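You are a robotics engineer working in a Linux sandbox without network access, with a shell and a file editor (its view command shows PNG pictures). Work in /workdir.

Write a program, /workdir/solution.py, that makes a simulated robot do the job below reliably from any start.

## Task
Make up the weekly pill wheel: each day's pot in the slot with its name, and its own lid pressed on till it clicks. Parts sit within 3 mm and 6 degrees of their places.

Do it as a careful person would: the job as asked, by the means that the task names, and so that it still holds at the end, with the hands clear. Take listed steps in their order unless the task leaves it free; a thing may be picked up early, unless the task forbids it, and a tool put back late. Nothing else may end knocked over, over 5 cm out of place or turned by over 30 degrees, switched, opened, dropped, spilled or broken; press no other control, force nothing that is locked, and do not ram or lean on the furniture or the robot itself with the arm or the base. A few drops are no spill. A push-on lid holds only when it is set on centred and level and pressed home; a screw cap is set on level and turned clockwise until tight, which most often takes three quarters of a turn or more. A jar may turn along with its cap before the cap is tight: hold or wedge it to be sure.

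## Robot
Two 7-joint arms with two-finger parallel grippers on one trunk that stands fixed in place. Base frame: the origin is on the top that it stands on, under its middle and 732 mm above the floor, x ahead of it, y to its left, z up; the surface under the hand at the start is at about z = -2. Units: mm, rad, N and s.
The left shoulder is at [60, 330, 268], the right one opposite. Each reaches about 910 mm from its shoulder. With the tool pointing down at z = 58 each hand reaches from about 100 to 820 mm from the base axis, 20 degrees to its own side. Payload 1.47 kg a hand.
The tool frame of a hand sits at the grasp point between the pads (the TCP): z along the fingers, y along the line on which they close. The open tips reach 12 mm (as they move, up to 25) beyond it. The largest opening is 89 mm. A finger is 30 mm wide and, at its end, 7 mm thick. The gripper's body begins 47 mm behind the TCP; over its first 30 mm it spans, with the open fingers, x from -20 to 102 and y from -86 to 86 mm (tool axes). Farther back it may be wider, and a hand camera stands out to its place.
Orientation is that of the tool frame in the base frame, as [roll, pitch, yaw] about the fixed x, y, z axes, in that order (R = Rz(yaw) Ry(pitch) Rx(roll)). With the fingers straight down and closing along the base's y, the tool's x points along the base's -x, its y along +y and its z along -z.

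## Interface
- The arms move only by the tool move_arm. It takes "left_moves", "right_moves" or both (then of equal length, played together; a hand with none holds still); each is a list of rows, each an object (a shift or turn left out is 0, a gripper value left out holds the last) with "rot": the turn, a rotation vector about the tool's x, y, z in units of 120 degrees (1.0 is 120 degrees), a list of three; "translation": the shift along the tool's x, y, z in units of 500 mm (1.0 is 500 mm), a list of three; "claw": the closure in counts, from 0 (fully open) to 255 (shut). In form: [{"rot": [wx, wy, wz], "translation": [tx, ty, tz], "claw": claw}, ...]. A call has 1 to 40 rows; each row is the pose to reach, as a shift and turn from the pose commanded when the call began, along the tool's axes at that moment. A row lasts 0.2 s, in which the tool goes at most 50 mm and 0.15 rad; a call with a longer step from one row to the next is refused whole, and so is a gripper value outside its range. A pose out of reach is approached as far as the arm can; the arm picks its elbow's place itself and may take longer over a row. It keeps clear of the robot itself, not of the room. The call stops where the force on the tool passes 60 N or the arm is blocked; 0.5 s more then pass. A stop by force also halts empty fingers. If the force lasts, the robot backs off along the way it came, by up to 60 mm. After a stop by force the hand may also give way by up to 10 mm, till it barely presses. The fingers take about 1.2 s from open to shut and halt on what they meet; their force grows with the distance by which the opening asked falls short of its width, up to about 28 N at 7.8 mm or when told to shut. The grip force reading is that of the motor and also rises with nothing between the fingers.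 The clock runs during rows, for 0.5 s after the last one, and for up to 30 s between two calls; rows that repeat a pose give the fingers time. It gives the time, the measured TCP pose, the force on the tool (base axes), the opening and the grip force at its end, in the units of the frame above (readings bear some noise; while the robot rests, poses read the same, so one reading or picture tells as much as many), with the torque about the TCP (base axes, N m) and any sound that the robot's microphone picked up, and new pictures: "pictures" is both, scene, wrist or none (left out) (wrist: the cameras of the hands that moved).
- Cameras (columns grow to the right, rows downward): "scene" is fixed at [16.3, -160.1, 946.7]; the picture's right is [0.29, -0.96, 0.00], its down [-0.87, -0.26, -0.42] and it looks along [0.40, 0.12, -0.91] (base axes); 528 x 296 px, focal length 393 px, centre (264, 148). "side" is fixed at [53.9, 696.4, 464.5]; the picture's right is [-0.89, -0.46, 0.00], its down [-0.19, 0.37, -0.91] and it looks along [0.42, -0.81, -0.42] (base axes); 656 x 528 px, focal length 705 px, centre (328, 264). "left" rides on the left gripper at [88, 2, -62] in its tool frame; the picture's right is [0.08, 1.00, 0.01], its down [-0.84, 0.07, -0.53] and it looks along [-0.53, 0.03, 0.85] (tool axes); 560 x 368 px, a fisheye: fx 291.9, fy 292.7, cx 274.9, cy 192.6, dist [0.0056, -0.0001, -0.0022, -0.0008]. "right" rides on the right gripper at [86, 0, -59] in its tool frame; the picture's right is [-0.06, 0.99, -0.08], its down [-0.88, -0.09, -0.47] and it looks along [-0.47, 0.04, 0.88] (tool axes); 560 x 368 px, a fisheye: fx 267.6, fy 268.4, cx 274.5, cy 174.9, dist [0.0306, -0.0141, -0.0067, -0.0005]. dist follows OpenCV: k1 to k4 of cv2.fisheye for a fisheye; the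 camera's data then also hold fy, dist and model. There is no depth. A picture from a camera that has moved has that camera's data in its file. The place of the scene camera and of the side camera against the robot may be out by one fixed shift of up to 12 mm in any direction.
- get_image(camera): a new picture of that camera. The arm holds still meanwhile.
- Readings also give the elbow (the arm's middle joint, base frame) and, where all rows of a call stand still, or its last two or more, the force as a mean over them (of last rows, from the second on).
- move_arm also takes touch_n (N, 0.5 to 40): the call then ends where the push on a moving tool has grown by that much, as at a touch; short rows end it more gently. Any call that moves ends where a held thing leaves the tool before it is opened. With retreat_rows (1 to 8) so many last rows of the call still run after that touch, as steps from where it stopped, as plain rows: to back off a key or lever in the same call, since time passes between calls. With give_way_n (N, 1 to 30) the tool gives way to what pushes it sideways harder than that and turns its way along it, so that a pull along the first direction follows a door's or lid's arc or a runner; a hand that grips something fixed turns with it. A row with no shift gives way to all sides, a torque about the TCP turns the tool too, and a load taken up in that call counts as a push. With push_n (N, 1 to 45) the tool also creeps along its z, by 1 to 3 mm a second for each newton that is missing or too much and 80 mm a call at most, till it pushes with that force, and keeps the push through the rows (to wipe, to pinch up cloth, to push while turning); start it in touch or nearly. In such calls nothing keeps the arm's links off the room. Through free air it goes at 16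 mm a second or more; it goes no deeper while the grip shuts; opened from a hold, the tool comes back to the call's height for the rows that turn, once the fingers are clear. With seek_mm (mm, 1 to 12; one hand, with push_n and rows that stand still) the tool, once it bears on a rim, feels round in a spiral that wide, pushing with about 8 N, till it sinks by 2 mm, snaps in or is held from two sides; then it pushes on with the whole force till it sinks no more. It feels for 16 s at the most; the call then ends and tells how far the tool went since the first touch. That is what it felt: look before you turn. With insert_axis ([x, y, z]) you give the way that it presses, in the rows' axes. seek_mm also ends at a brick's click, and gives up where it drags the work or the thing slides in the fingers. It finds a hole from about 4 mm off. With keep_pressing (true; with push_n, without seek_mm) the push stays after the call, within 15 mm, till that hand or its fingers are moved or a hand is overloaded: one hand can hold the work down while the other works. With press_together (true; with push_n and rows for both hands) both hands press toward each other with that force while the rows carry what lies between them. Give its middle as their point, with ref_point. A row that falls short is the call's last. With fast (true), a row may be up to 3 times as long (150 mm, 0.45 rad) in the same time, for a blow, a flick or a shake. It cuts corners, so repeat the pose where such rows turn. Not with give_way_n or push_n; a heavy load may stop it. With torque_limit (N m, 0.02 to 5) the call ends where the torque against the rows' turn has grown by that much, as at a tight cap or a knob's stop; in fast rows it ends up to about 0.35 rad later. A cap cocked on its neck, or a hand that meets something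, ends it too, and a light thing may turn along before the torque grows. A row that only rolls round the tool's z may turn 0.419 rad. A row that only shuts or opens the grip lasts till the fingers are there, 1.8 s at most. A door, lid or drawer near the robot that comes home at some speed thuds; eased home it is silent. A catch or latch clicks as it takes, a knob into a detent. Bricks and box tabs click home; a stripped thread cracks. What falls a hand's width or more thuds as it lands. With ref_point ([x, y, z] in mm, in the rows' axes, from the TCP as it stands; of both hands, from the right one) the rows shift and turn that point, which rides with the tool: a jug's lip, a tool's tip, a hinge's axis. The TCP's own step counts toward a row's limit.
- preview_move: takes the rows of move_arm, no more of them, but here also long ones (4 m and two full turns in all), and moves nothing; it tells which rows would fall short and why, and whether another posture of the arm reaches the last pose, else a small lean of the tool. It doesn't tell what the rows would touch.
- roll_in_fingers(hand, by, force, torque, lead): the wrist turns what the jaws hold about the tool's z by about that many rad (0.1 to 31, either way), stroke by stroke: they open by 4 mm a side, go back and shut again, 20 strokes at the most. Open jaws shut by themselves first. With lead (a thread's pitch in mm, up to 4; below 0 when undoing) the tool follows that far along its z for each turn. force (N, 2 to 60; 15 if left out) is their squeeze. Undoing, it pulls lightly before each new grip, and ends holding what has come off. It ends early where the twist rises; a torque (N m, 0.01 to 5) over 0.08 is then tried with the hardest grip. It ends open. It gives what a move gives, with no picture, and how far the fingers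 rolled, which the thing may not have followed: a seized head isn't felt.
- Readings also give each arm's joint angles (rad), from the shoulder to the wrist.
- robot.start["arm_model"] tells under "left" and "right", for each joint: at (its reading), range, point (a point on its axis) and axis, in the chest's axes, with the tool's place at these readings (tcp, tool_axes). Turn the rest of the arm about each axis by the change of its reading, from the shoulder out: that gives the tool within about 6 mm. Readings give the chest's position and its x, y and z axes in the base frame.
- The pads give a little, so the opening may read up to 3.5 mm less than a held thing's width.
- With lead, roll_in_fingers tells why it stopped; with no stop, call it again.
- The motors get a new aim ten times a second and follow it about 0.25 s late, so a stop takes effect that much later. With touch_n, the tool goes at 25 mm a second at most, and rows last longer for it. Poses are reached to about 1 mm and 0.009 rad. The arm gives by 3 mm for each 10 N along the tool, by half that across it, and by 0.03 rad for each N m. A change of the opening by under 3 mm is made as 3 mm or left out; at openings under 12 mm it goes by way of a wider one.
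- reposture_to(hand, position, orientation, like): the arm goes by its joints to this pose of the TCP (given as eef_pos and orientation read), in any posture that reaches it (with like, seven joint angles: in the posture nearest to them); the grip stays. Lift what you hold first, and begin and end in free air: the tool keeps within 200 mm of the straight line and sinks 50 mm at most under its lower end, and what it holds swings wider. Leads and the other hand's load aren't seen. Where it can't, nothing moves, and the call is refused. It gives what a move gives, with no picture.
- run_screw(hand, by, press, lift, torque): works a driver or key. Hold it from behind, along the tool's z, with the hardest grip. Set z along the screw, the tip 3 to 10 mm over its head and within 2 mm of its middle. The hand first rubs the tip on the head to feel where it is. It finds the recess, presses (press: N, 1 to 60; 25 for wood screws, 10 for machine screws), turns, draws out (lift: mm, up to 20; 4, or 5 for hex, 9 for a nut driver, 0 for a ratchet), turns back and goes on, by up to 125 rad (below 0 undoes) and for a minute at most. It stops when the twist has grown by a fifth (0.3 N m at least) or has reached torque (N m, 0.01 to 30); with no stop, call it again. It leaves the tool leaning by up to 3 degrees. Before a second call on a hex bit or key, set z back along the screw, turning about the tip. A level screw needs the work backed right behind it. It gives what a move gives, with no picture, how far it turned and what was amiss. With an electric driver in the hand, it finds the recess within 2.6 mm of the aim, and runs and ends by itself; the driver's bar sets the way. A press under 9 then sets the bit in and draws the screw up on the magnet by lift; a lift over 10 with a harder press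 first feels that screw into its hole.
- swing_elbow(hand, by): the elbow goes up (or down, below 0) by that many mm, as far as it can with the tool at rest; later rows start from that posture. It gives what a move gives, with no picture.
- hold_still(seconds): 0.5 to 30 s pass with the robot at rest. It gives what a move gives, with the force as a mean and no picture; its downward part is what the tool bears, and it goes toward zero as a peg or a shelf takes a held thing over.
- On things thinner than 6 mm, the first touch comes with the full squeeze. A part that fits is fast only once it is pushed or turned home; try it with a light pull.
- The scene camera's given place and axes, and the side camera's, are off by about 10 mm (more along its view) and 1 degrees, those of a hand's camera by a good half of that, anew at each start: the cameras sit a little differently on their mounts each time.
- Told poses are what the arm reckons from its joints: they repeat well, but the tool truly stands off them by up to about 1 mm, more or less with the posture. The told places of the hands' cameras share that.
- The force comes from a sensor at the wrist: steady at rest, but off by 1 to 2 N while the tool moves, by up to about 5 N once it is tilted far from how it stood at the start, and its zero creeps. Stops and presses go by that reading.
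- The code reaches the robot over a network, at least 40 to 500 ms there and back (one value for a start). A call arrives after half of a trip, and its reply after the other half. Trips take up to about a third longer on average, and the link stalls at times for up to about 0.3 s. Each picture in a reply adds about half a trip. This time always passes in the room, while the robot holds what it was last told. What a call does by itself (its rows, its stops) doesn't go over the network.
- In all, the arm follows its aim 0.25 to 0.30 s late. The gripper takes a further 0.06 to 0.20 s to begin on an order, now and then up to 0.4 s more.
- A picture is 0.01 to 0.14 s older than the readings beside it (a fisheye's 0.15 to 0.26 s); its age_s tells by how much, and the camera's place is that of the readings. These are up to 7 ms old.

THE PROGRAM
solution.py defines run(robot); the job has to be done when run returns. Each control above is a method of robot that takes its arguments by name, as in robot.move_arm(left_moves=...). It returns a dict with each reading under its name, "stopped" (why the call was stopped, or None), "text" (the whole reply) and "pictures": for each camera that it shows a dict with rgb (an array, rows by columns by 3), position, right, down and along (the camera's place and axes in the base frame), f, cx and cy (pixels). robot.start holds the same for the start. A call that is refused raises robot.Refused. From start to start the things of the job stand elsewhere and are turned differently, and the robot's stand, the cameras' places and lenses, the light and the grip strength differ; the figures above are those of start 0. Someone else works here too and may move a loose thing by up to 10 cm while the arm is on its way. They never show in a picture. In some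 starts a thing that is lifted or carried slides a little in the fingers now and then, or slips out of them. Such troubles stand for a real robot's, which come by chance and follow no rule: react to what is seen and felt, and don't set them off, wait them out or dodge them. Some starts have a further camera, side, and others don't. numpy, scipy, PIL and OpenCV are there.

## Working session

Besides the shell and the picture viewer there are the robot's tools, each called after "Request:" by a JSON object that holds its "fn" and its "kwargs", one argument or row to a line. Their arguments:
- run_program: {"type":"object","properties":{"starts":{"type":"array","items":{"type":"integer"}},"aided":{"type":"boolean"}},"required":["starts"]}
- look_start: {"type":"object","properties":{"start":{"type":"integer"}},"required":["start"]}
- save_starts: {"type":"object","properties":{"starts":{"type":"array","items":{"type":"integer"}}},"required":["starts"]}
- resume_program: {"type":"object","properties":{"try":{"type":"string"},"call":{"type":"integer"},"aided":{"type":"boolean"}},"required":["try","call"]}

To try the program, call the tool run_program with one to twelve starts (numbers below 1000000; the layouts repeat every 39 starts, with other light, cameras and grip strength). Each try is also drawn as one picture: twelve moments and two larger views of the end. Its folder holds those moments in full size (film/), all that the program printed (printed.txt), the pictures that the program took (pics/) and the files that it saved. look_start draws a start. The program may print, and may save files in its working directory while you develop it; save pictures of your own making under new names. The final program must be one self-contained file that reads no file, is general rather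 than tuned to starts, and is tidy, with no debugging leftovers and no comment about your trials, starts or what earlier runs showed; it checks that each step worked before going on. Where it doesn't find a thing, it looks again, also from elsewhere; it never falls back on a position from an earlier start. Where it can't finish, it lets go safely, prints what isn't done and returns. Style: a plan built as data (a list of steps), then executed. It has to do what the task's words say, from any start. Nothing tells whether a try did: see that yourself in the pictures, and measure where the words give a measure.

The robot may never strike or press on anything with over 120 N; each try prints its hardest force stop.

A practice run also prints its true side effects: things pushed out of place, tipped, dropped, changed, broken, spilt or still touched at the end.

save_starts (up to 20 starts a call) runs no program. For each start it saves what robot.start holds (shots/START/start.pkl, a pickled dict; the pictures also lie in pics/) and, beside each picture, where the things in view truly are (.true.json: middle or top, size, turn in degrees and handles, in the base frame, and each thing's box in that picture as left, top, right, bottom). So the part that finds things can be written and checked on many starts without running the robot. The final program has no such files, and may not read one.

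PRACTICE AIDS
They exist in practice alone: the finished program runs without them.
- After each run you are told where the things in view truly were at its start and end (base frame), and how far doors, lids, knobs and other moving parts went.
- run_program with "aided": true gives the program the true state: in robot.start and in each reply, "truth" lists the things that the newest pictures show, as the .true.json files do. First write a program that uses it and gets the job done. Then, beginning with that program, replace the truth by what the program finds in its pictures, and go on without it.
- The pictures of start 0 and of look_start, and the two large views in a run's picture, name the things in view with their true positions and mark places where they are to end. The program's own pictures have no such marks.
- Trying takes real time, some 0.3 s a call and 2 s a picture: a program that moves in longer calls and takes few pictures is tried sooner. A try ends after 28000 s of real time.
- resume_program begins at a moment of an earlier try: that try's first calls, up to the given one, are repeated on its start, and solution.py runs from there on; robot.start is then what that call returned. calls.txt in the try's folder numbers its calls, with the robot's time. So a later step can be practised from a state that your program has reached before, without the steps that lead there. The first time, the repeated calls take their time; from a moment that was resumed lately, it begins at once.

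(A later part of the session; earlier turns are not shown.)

```bash
cd /workdir && wc -l src/*.py && cat src/60_job.py
```

```text
  226 src/10_geometry.py
  277 src/20_vision.py
  152 src/30_finding.py
  178 src/40_motion.py
  172 src/50_bench.py
  536 src/60_job.py
 1541 total
# ----------------------------------------------------------------------------------------- the job

LOOKOUTS = ((170, 480, 0.1), (400, 480, 0.5), (420, 280, 0.5), (420, 80, 0.5), (190, 130, 0.1))
FAR_LOOKOUTS = ((280, 300, 0.2), (60, 560, 0.2), (300, 650, 0.5), (560, 420, 0.8), (560, 160, 0.8), (300, 0, 0.4),
                (400, -220, 0.5), (200, -130, 0.3))
CALIBRATION_LOOKS = ((-1, 0, 300, 0.3), (-1, 0.55, 170, 0), (-1, 0, 165, 0), (1, 0, 165, 0), (1, 0.55, 170, 0), (1, 0, 300, 0.3))
DETOURS = ((-200, 900, 20), (220, 400, 20), (250, 320, 20), (-200, 900, 70), (220, 400, 70), (260, 260, 70), (240, 400, 200))
STANDOFF, FREE_STEP, LOADED_STEP = 80.0, 45.0, 30.0


@dataclass
class Grasp:
    """A way to take a part: local is the tool in the part's frame, hold the squeezed part in the tool's."""
    name: tuple
    local: np.ndarray
    hold: np.ndarray
    width: float
    gap: float
    depth: float
    cost: float
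    exact: bool


def lowest_point(tool, gap):
    return carry_points(tool, hand_balls(gap)[:, :3])[:, 2].min()


@lru_cache(maxsize=None)
def grasps_for(kind, scale):
    """A pot is taken by its long wall, which leaves its neighbours room, or round its body; a lid by its knob."""
    leans = [*itertools.product((0, -0.15, 0.15, -0.3, 0.3), (0, -0.15, 0.15, -0.3, 0.3, -0.45, 0.45, -0.6, 0.6))]
    if kind == "pot":
        grips = [("wall", (HALF_DEPTH - WALL / 2, 0), math.pi / 2, WALL, 3.4, 15, leans[:1]),
                 ("body", (0, 0), math.pi / 2, 2 * HALF_DEPTH, 10, 22, leans),
                 ("corners", (HALF_DEPTH - 3, 0), 0, LONG_SIDE, 8, 22, leans[:9])]
    else:
        grips = [(name, (KNOB_X, KNOB_TOP), heading, 2 * half, 7, KNOB_TOP - PLATE - 1.5, leans)
                 for name, heading, half in (("sides", 0, KNOB_HALF[1]), ("ends", math.pi / 2, KNOB_HALF[0]))]
    grasps = []
    for (name, (x, top), heading, width, spare, depth, ways), flip in itertools.product(grips, (0, 1)):
        for across, along in ways:
            gap, middle = width * scale + spare + depth * abs(across), shift(x * scale, 0, (top - depth / 3) * scale)
            square = middle @ pointing_down((0, 0, 0), heading + flip * math.pi) @ turn(y=along)
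            axes = square @ turn(x=across)
            advance = shift(z=((top - depth) * scale - lowest_point(axes, gap)) / axes[2, 2])
            cost = 25 * abs(across) + 8 * abs(along) + {"ends": 0.3, "corners": 2}.get(name, 0)
            grasps.append(Grasp((name, flip, across, along), axes @ advance, inv(square @ advance), width * scale, gap,
                                depth * scale, cost, width < 20 and across == along == 0))
    return grasps


def righting_grasps(shape, scale, pose):
    """Grasps round a part that has fallen over; the more they come from its top, the less they cost."""
    body, (low, high) = shape.solids[0], np.percentile(carry_points(pose, shape.corners)[:, 2], (0, 100))
    grips = [("body", 0, 0, 2 * HALF_DEPTH * scale, 0), ("corners", 1, (HALF_DEPTH - 2) * scale, LONG_SIDE * scale, 3)]
    for (name, axis, x, width, cost), sign, along in itertools.product(grips, (-1, 1), np.arange(-7, 8) * 0.15):
        closing, gap = sign * pose[:3, axis], width + 8
        if abs(closing[2]) < 0.7:
            down = unit(closing * closing[2] - UP)
            middle = carry_points(pose, (x, 0, (body.bottom + body.top) / 2))
            axes = frame(np.c_[np.cross(closing, down), closing, down], middle) @ turn(y=along)
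            tool = axes @ shift(z=min(12 - tip_reach(gap), (low + 1 - lowest_point(axes, gap)) / axes[2, 2]))
            local, depth = inv(pose) @ tool, min(30, (lowest_point(tool, gap) - high) / axes[2, 2])
            if carry_points(inv(tool), middle)[2] < tip_reach(gap) + 3:
                yield Grasp((name, sign, along), local, inv(local), width, gap, depth,
                            cost + 12 * (math.pi - tilt_of(local)), False)


@dataclass
class Load:
    """What an arm holds; hold is the part's pose in the tool frame."""
    arm: Arm
    part: Part
    grasp: Grasp
    hold: np.ndarray

    @property
    def pose(self):
        return self.arm.pose @ self.hold

    def is_held(self):
        return self.arm.gap > 0.5 * self.grasp.width and "left the tool" not in str(self.arm.reply["stopped"])


class Job:
    def __init__(self, robot):
        self.arms = [Arm(robot, "right"), Arm(robot, "left")]
        self.bench = Bench([arm.column for arm in self.arms])
        self.load = None

    # Getting about

    def routes(self, arm, start, goal, gap, load=None):
        """Ways from start to goal that keep the hand and its load clear of things, the shortest first."""
        balls, obstacles = hand_balls(gap), self.bench.obstacles(load and load.part)
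        if load:
            corners = carry_points(load.hold, self.bench.shape(load.part.kind).corners)
            balls = np.vstack([balls, np.c_[corners, np.zeros(len(corners))]])

        def drawn_in(tool, near, far, rise):
            out = np.r_[np.clip(tool[0, 3], near, far), tool[1, 3]] - arm.column
            return frame(tool[:3, :3], (*(arm.column + unit(out) * np.clip(norm(out), 240, 580)), tool[2, 3] + rise))

        needed, tight = min(14, *clearance([start, goal], balls, obstacles)) - 3, []
        for detour in (None, *DETOURS):
            vias = [drawn_in(tool, *detour) for tool in (start, goal)] if detour else []
            room = clearance(arm.sweep([start, *vias, goal], 15), balls, obstacles).min()
            path = arm.sweep([start, *vias, goal], LOADED_STEP if load else FREE_STEP)
            if room >= needed:
                yield path
            elif room > min(needed, 3):
                tight.append(path)
        yield from tight

    def travel(self, arm, goal, gap=None):
        load = self.load if self.load and self.load.arm is arm else None
        for path in itertools.islice(self.routes(arm, arm.aim, goal, max(arm.gap, gap or 0), load), 4):
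            if arm.reaches(path):
                return arm.go(path, gap)
        raise Trouble(f"the {arm.name} arm has no clear way to its goal")

    def park(self, arm):
        if not arm.parked:
            self.travel(arm, pointing_down((250, arm.side * 520, 340), arm.side * 0.6), 0)
            arm.tidy_posture()
            arm.parked = True

    def make_way_for(self, arm):
        for other in self.arms:
            if other is not arm:
                self.park(other)

    def look_from(self, arm, tools):
        """The views from those of the tool poses that can be reached."""
        self.make_way_for(arm)
        views = []
        for tool in tools:
            try:
                self.travel(arm, tool, None if self.load else 0)
            except Trouble:
                continue
            views.append(arm.look())
        return views

    def look_out(self, arm, lookouts):
        return self.look_from(arm, [arm.aiming(np.array([x, y * arm.side, 0]), 0, pitch, 310) for x, y, pitch in lookouts])

    def arms_for(self, point):
        """The arms whose cameras can be trusted, the one that is best placed for this point first."""
        return sorted((arm for arm in self.arms if arm.calibrated), key=lambda arm: abs(norm(point[:2] - arm.column) - 380))

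    def look_over(self, point, distance):
        """Two views of the point from different sides."""
        views = {}
        for arm in [self.load.arm] if self.load else self.arms_for(point):
            pitch = np.interp(norm(point[:2] - arm.column), (150, 400, 650), (0, 0.45, 0.8))
            for more, side in itertools.product((0, 0.35, -0.3), (-1, 1)):
                if side not in views:
                    tool = arm.aiming(point, arm.bearing(point) + 0.4 * side, pitch + more, distance, (0.3 * side, -0.1))
                    views.update((side, view) for view in self.look_from(arm, [tool]))
        return list(views.values())

    # Finding things

    def find_wheel(self):
        for arm in self.arms:
            if self.bench.wheel is None and arm.pose[2, 3] < 310:
                arm.line(frame(arm.aim[:3, :3], (*arm.aim[:2, 3], 320)), FREE_STEP)
        lookouts = FAR_LOOKOUTS[:3] + LOOKOUTS if self.bench.views else LOOKOUTS
        views = self.bench.views = [view for arm in self.arms for view in self.look_out(arm, lookouts)]
        if not views:
            raise Trouble("the table could not be looked over")
        self.bench.wheel, self.bench.scale = spot_wheel(views, ((0, 680), (-450, 550)), 20, (0.9, 1.0, 1.1))
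        nearest, farthest = sorted(self.arms, key=lambda arm: norm(self.bench.wheel[:2, 3] - arm.column))
        self.calibrate(nearest)
        try:
            self.calibrate(farthest)
        except Trouble as trouble:
            print(f"Working with the {nearest.name} arm alone: {trouble}")
            self.bench.views = [view for view in self.bench.views if view.camera is nearest.camera]
        self.bench.fixtures.append(find_leaflet(self.bench.views, self.bench.wheel, self.bench.table))

    def calibrate(self, arm, tries=3):
        bench, centre = self.bench, self.bench.wheel[:3, 3]
        out = np.r_[centre[:2] - arm.column, 0]
        lean = np.interp(norm(out), (150, 300, 520, 750), (0.4, 0, 0, -0.6)) * unit(np.cross(UP, out))
        tools = [shift(*centre) @ turn(*lean)
                 @ arm.aiming(np.zeros(3), azimuth(out) + side * arm.side * math.pi / 2, pitch, distance, (off, -off))
                 for side, pitch, distance, off in CALIBRATION_LOOKS]
        views = self.look_from(arm, tools)
        if len(views) < 5:
            raise Trouble(f"the {arm.name} hand cannot look at the wheel from all sides")
        try:
            bench.wheel, scale = calibrate_on_wheel(views, bench.wheel)
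        except Trouble:
            if tries == 1:
                raise
            bench.wheel, _ = spot_wheel(views[-1:], around(centre, 240), centre[2], (0.9, 1.0, 1.1))
            return self.calibrate(arm, tries - 1)
        bench.scale = (scale + bench.scale) / 2 if any(other.calibrated for other in self.arms) else scale
        bench.views += views
        arm.calibrated = True

    def follow_wheel(self, view, held):
        """Checks where the wheel stands, looking round for it if need be; tells whether it is still in place."""
        moved = self.bench.track_wheel([view], held)
        if moved is None:
            views = self.look_over(self.bench.wheel[:3, 3], 300)
            if not views or self.bench.track_wheel(views) is None:
                raise Trouble("the wheel cannot be found")
        return moved is not None and moved < 6

    def find_parts(self):
        self.bench.find_parts()
        for part in self.bench.parts.values():
            if part.pose is None:
                self.find_in(part, self.bench.views, TABLE_TOP)

    def find_in(self, part, views, area):
        """Looks for the part in these views, and goes closer if in doubt; tells whether it was found."""
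        for seen in self.bench.search(part, views, area)[:2] if views else ():
            place = seen.pose[:3, 3]
            if seen.support < 0.55 or tilt_of(seen.pose) > TUMBLED:
                closer = self.look_over(place, 200)
                seen = next(iter(self.bench.search(part, closer, around(place, 70))), None) if closer else seen
            if seen and seen.support > 0.4:
                part.pose = seen.pose
                return True
        return False

    def find_again(self, part):
        """Looks for a part that has gone: round the place where it was last, then all over the table."""
        if part.last_place is not None:
            place = np.r_[part.last_place[:2], self.bench.table + 20]
            if self.find_in(part, self.look_over(place, 260), around(place, 180)):
                return
        for lookouts, arm in itertools.product((LOOKOUTS, FAR_LOOKOUTS), self.arms):
            if arm.calibrated and self.find_in(part, self.look_out(arm, lookouts), TABLE_TOP):
                return
        raise Trouble(f"{part} cannot be found")

    # Picking up

    def strain(self, arm, tool, gap, obstacles):
        """How awkward this pose and the way down to it are; infinite if they are out of the question."""
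        radius, roll, balls = arm.wrist_radius(tool), abs(arm.roll_for(tool)), hand_balls(gap)
        knuckles = carry_points(tool, [(0, side * (gap / 2 + 23), -40) for side in (-1, 1)])[:, :2]
        if not 182 < radius < 700 or roll > 3.0 or min(norm(knuckles - each.column, axis=1).min() for each in self.arms) < 104:
            return math.inf
        tools = [tool @ shift(z=-back) for back in (0, 20, 45, STANDOFF)]
        fingers, body = (clearance(tools, balls[pick], obstacles).min() for pick in (balls[:, 3] == 0, balls[:, 3] > 0))
        if fingers < 0 or body < 2:
            return math.inf
        camera_height = carry_points(tool, balls[0, :3])[2] - balls[0, 3] - self.bench.table
        return (0.4 * max(0, 4 - fingers) + 0.15 * max(0, 20 - body) + 0.05 * max(0, 75 - camera_height)
                + 3 * max(0, roll - 2.3) + 0.02 * max(0, radius - 580) + 0.05 * max(0, 215 - radius))

    def choose_grasp(self, part):
        """The easiest (arm, grasp, path to it, whether it also serves at the wheel) that is in reach."""
        bench, options, shape = self.bench, [], self.bench.shape(part.kind)
        pose = shift(z=max(0, bench.table - carry_points(part.pose, shape.corners)[:, 2].min())) @ part.pose
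        tumbled = tilt_of(pose) > TUMBLED
        grasps = righting_grasps(shape, bench.scale, pose) if tumbled else grasps_for(part.kind, bench.scale)
        near, at_wheel = bench.obstacles(part), bench.obstacles(part, bench.parts["pot", part.day])
        for arm, grasp in itertools.product(self.arms_for(pose[:3, 3]), grasps):
            taking, leaving = pose @ grasp.local, bench.seat(part.day) @ inv(grasp.hold)
            cost = grasp.cost + self.strain(arm, taking, grasp.gap, near)
            cost += 0.4 * arm.parked + 1.5 * part.tried.count((arm.name, grasp.name)) ** 2
            if cost < math.inf:
                options.append((cost + 6, arm, grasp, False))
                if grasp.exact:
                    swing = abs(arm.roll_for(taking) - arm.roll_for(leaving))
                    options.append((cost + self.strain(arm, leaving, grasp.gap, at_wheel) + 0.15 * swing, arm, grasp, True))
        for cost, arm, grasp, direct in sorted(options, key=lambda option: option[0])[:60]:
            if cost < math.inf:
                self.make_way_for(arm)
                taking, above = pose @ grasp.local, pose @ grasp.local @ shift(z=-STANDOFF)
                legs = [next(self.routes(arm, arm.aim, above, grasp.gap), None), [taking @ shift(z=4)], [above]]
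                if direct:
                    load = Load(arm, part, grasp, grasp.hold)
                    legs += [next(self.routes(arm, above, self.over_seat(load), grasp.width, load), None),
                             [bench.seat(part.day) @ inv(grasp.hold)]]
                if None not in legs and arm.reaches(*legs):
                    return arm, grasp, legs[0], direct
        part.lose(pose)
        self.stand_clear()
        raise Trouble(f"{part} is out of reach")

    def sight(self, part, views, doubt):
        """Refines the pose of a loose part, and makes sure that the last view still shows it there."""
        fit = self.bench.fit(part, part.pose, doubt, views)
        latest = self.bench.fit(part, fit.pose, SLIGHT_DOUBT, views[-1:]) if len(views) > 1 else fit
        if fit.support < 0.38 or latest.support < 0.28 or norm((fit.pose - part.pose)[:3, 3]) > 12:
            part.lose(part.pose)
            raise Trouble(f"{part} is not where it was seen")
        part.pose = fit.pose

    def pick_up(self, part):
        """Takes the part; tells whether it can go to the wheel in this grasp."""
        if part.pose is None:
            self.find_again(part)
        arm, grasp, path, direct = self.choose_grasp(part)
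        part.tried.append((arm.name, grasp.name))
        arm.go(path, grasp.gap)
        views = [arm.look()]
        self.sight(part, views, (2.5, 2.5, 1.5, 0.06, 0.06, 0.06))
        arm.line(part.pose @ grasp.local @ shift(z=-grasp.depth - 14), 15)
        self.sight(part, [*views, arm.look()], (1.5, 1.5, 1.5, 0.05, 0.05, 0.04))
        taking = part.pose @ grasp.local
        entry = taking @ shift(z=-grasp.depth - 6)
        arm.move([*straight(arm.aim, entry, 4), entry, *straight(entry, taking, 4)], touch_n=4)
        if -(inv(taking) @ arm.pose)[2, 3] > 0.35 * grasp.depth:
            raise Trouble(f"the fingers did not get down round {part}")
        arm.grip(0)
        if abs(arm.gap - grasp.width) > 1.2 + 0.15 * grasp.width:
            arm.grip(grasp.gap)
            raise Trouble(f"the fingers did not get hold of {part}")
        self.load = Load(arm, part, grasp, inv(arm.pose) @ taking @ grasp.hold)
        arm.line(arm.aim @ shift(z=-STANDOFF), 16)
        self.check_grip()
        return direct

    def check_grip(self):
        if not self.load.is_held():
            raise Trouble(f"{self.load.part} has slipped out of the fingers")

    def look_at_load(self):
        """Takes a picture and measures how the part sits in the fingers, in which it may have slid down."""
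        self.check_grip()
        load, view = self.load, self.load.arm.look()
        pivot = inv(load.pose) @ shift(*carry_points(load.arm.pose, (0, 0, tip_reach(load.grasp.width))))
        steady, slid = (self.bench.fit(load.part, shift(z=-drop) @ load.pose, doubt, [view], pivot) for drop, doubt in (
            (0, (0.5, 0.5, 0.6, 0.006, 0.006, 0.01)), (3, (0.5, 0.5, 2, 0.01, 0.01, 0.01))))
        fit = slid if slid.support > steady.support + 0.12 else steady
        if fit.support > 0.25 and norm((fit.pose - load.pose)[:2, 3]) < 2.5:
            load.hold = inv(load.arm.pose) @ fit.pose
        return view

    # Putting down

    def over_seat(self, load):
        height = (POT_HEIGHT if load.part.kind == "pot" else PLUG) * self.bench.scale + 14
        if any(part.home and part.kind == "lid" for part in self.bench.parts.values()) or load.part.kind == "lid":
            height += KNOB_TOP * self.bench.scale
        return shift(z=height) @ self.bench.seat(load.part.day) @ inv(load.hold)

    def line_up(self):
        """Brings the load over its seat and looks at both; gives the tool pose that seats the load."""
        load, bench = self.load, self.bench
        for _ in range(4):
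            self.travel(load.arm, self.over_seat(load))
            view = self.look_at_load()
            held = [(load.pose, bench.shape(load.part.kind).solids)]
            if self.follow_wheel(view, held):
                seat = bench.seat(load.part.day)
                if load.part.kind == "lid":
                    doubt = (0.6, 0.6, 0.2, 0.002, 0.002, 0.015)
                    fit = bench.fit(bench.parts["pot", load.part.day], seat, doubt, [view], held=held)
                    seat = levelled(fit.pose) if fit.support > 0.35 else seat
                return seat @ inv(load.hold)
        raise Trouble("the wheel does not keep still")

    def lower(self, goal, forces, enough):
        """Feels down to goal, going on harder after a touch that comes too early; gives the height that is left."""
        arm, entry = self.load.arm, shift(z=FRAME_HEIGHT + 3) @ goal
        above = frame(goal[:3, :3], (*goal[:2, 3], arm.aim[2, 3]))
        start = [*straight(arm.aim, above, 3), *straight(above, entry, 5), entry]
        for force in forces:
            touched = arm.move([*start, *straight(start[-1], shift(z=-6) @ goal, 2)], touch_n=force)
            self.check_grip()
            if not touched and arm.push < 2.5:
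                raise Trouble(f"there is nothing under {self.load.part}")
            left, start = (arm.pose - goal)[2, 3], [arm.aim]
            if not enough < left < FRAME_HEIGHT + 4:
                break
        return left

    def let_go(self):
        load, self.load = self.load, None
        load.part.pose = load.pose
        load.arm.grip(load.grasp.gap)
        self.back_off(load.arm)

    def back_off(self, arm):
        """Draws the hand back along its fingers, and on up until it is above everything on the table."""
        top, pose = self.bench.table + (150 if self.load else 135), arm.pose
        if pose[2, 3] < top - 5:
            back = pose @ shift(z=-min(STANDOFF, top - pose[2, 3]))
            arm.move([*straight(arm.aim, back, 14), *straight(back, shift(z=top - back[2, 3]) @ back, 20)])

    def settings(self, load):
        """(cost, tool pose) for setting the load down on free spots, as upright as the hand's lean allows."""
        bench, corners = self.bench, self.bench.shape(load.part.kind).corners
        taker, facing = self.arms_for(bench.wheel[:3, 3])[0], azimuth(bench.seat(load.part.day)[:, 0])
        spots = [spot for spot in bench.free_spots(load.part) if 240 < norm(spot[:2] - taker.column) < 600]
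        for yaw in np.arange(-4, 4) * math.pi / 4:
            upright = turn(z=facing + yaw) @ inv(load.hold)
            lean, axis = math.pi - tilt_of(upright), unit(np.cross(UP, upright[:3, 2]))
            for tilt in {max(0, lean - limit) for limit in (0.7, 0.9, 1.1)}:
                tool = turn(*axis * tilt) @ upright
                tool = shift(z=-carry_points(tool @ load.hold, corners)[:, 2].min()) @ tool
                for rank, spot in enumerate(spots):
                    way = norm(spot[:2] - load.pose[:2, 3])
                    yield 30 * tilt + 0.2 * rank + 0.2 * abs(yaw) + way / 300, shift(*spot) @ tool

    def set_aside(self):
        """Sets the load down on the table, where it is easy to take again."""
        load, arm, obstacles = self.load, self.load.arm, self.bench.obstacles(self.load.part)
        self.look_at_load()
        options = [(cost + self.strain(arm, shift(z=3) @ tool, load.grasp.gap, obstacles), tool)
                   for cost, tool in self.settings(load)]
        for cost, tool in sorted(options, key=lambda option: option[0])[:30]:
            path = cost < math.inf and next(self.routes(arm, arm.aim, shift(z=65) @ tool, arm.gap, load), None)
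            if path and arm.reaches(path, [tool]):
                arm.go(path)
                return self.set_down(tool)
        raise Trouble(f"there is no room to set {load.part} down")

    def set_down(self, tool):
        arm, low = self.load.arm, shift(z=12) @ tool
        arm.move([*straight(arm.aim, low, 5), *straight(low, shift(z=-5) @ tool, 2)], touch_n=3)
        self.check_grip()
        self.let_go()

    def take(self, part):
        """Gets the part into a hand in a grasp that serves at the wheel."""
        for _ in range(5):
            if self.load is None and self.pick_up(part):
                return
            self.set_aside()
            part.tried.clear()
        raise Trouble(f"{part} cannot be taken in a way that serves at the wheel")

    def sits_home(self, part, views):
        seat = self.bench.seat(part.day)
        fit = self.bench.fit(part, seat, (1.5, 1.5, 2, 0.04, 0.04, 0.04), views) if views else Fit(seat)
        off = untwist(inv(seat) @ fit.pose)
        return fit.support > 0.28 and norm(off[:3]) < 2.8 and norm(off[3:]) < 0.09

    def seat_pot(self, day):
        pot = self.bench.parts["pot", day]
        self.take(pot)
        arm = self.load.arm
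        if self.lower(self.line_up(), (4, 7, 10, 12), 1.8) > 4.5:
            raise Trouble(f"{pot} did not go down into its slot")
        self.let_go()
        view = arm.look()
        self.follow_wheel(view, [(pot.pose, self.bench.shape("pot").solids)])
        pot.home = self.sits_home(pot, [view]) or self.sits_home(pot, self.look_over(self.bench.seat(day)[:3, 3], 220))
        if not pot.home:
            pot.lose(pot.pose)
            raise Trouble(f"{pot} does not sit in its slot")

    def click_lid(self, day):
        lid = self.bench.parts["lid", day]
        self.take(lid)
        arm, goal = self.load.arm, self.line_up()
        arm.sounds.clear()
        if self.lower(goal, (4, 7), 3.6) > 4.5:
            raise Trouble(f"{lid} did not go into the pot's mouth")
        for force in (12, 24, 36, 45, 45):
            if force == 12 or "snap" not in " ".join(arm.sounds):
                arm.move([arm.aim] * 5, push_n=force)
        arm.move(straight(arm.aim, arm.pose, 4))
        if "snap" not in " ".join(arm.sounds):
            raise Trouble(f"{lid} did not click")
        self.let_go()
        lid.home = True

    def look_wheel_over(self):
        views = self.look_over(self.bench.wheel[:3, 3] + POT_HEIGHT * UP, 200)
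        if not views or self.bench.track_wheel(views) is None:
            raise Trouble("the wheel is not seen clearly")
        lids = [self.bench.parts["lid", day] for day in range(7)]
        for lid in lids:
            if lid.home and not self.sits_home(lid, views):
                raise Trouble(f"{lid} has clicked, but is not seen in its place")

    # Carrying out the plan

    def recover(self):
        """After trouble: notes what has slipped out of the fingers, and raises the hands."""
        load = self.load
        if load and not load.is_held():
            pose = load.pose
            self.let_go()
            load.part.lose(pose)
        if self.bench.wheel is not None:
            for arm in self.arms:
                self.back_off(arm)

    def attempt(self, step):
        for _ in range(step.tries):
            try:
                self.recover()
                step.action(self, *step.details)
                return True
            except Trouble as trouble:
                print(f"Trying to {step.title}: {trouble}")
        return False

    def stand_clear(self):
        if self.load:
            try:
                self.set_aside()
            except Trouble:
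                self.set_down(frame(self.load.arm.aim[:3, :3], (*self.load.arm.aim[:2, 3], self.bench.table + 25)))
        for arm in self.arms:
            self.park(arm)


@dataclass
class Step:
    title: str
    action: callable
    details: tuple = ()
    needs: str = None
    tries: int = 9


PLAN = [
    Step("find the wheel", Job.find_wheel, tries=3),
    Step("find the pots and lids", Job.find_parts, needs="find the wheel", tries=2),
    *(Step(f"seat the {name} pot", Job.seat_pot, (day,), "find the wheel") for day, name in enumerate(DAYS)),
    *(Step(f"click the {name} lid on", Job.click_lid, (day,), f"seat the {name} pot") for day, name in enumerate(DAYS)),
    Step("check the finished wheel", Job.look_wheel_over, needs="find the wheel", tries=2),
    Step("take the hands clear", Job.stand_clear),
]


def run(robot):
    job, undone = Job(robot), []
    for step in PLAN:
        if step.needs in undone or not job.attempt(step):
            undone.append(step.title)
    print("Not done: " + "; ".join(undone) if undone else "The pill wheel is made up.")
```

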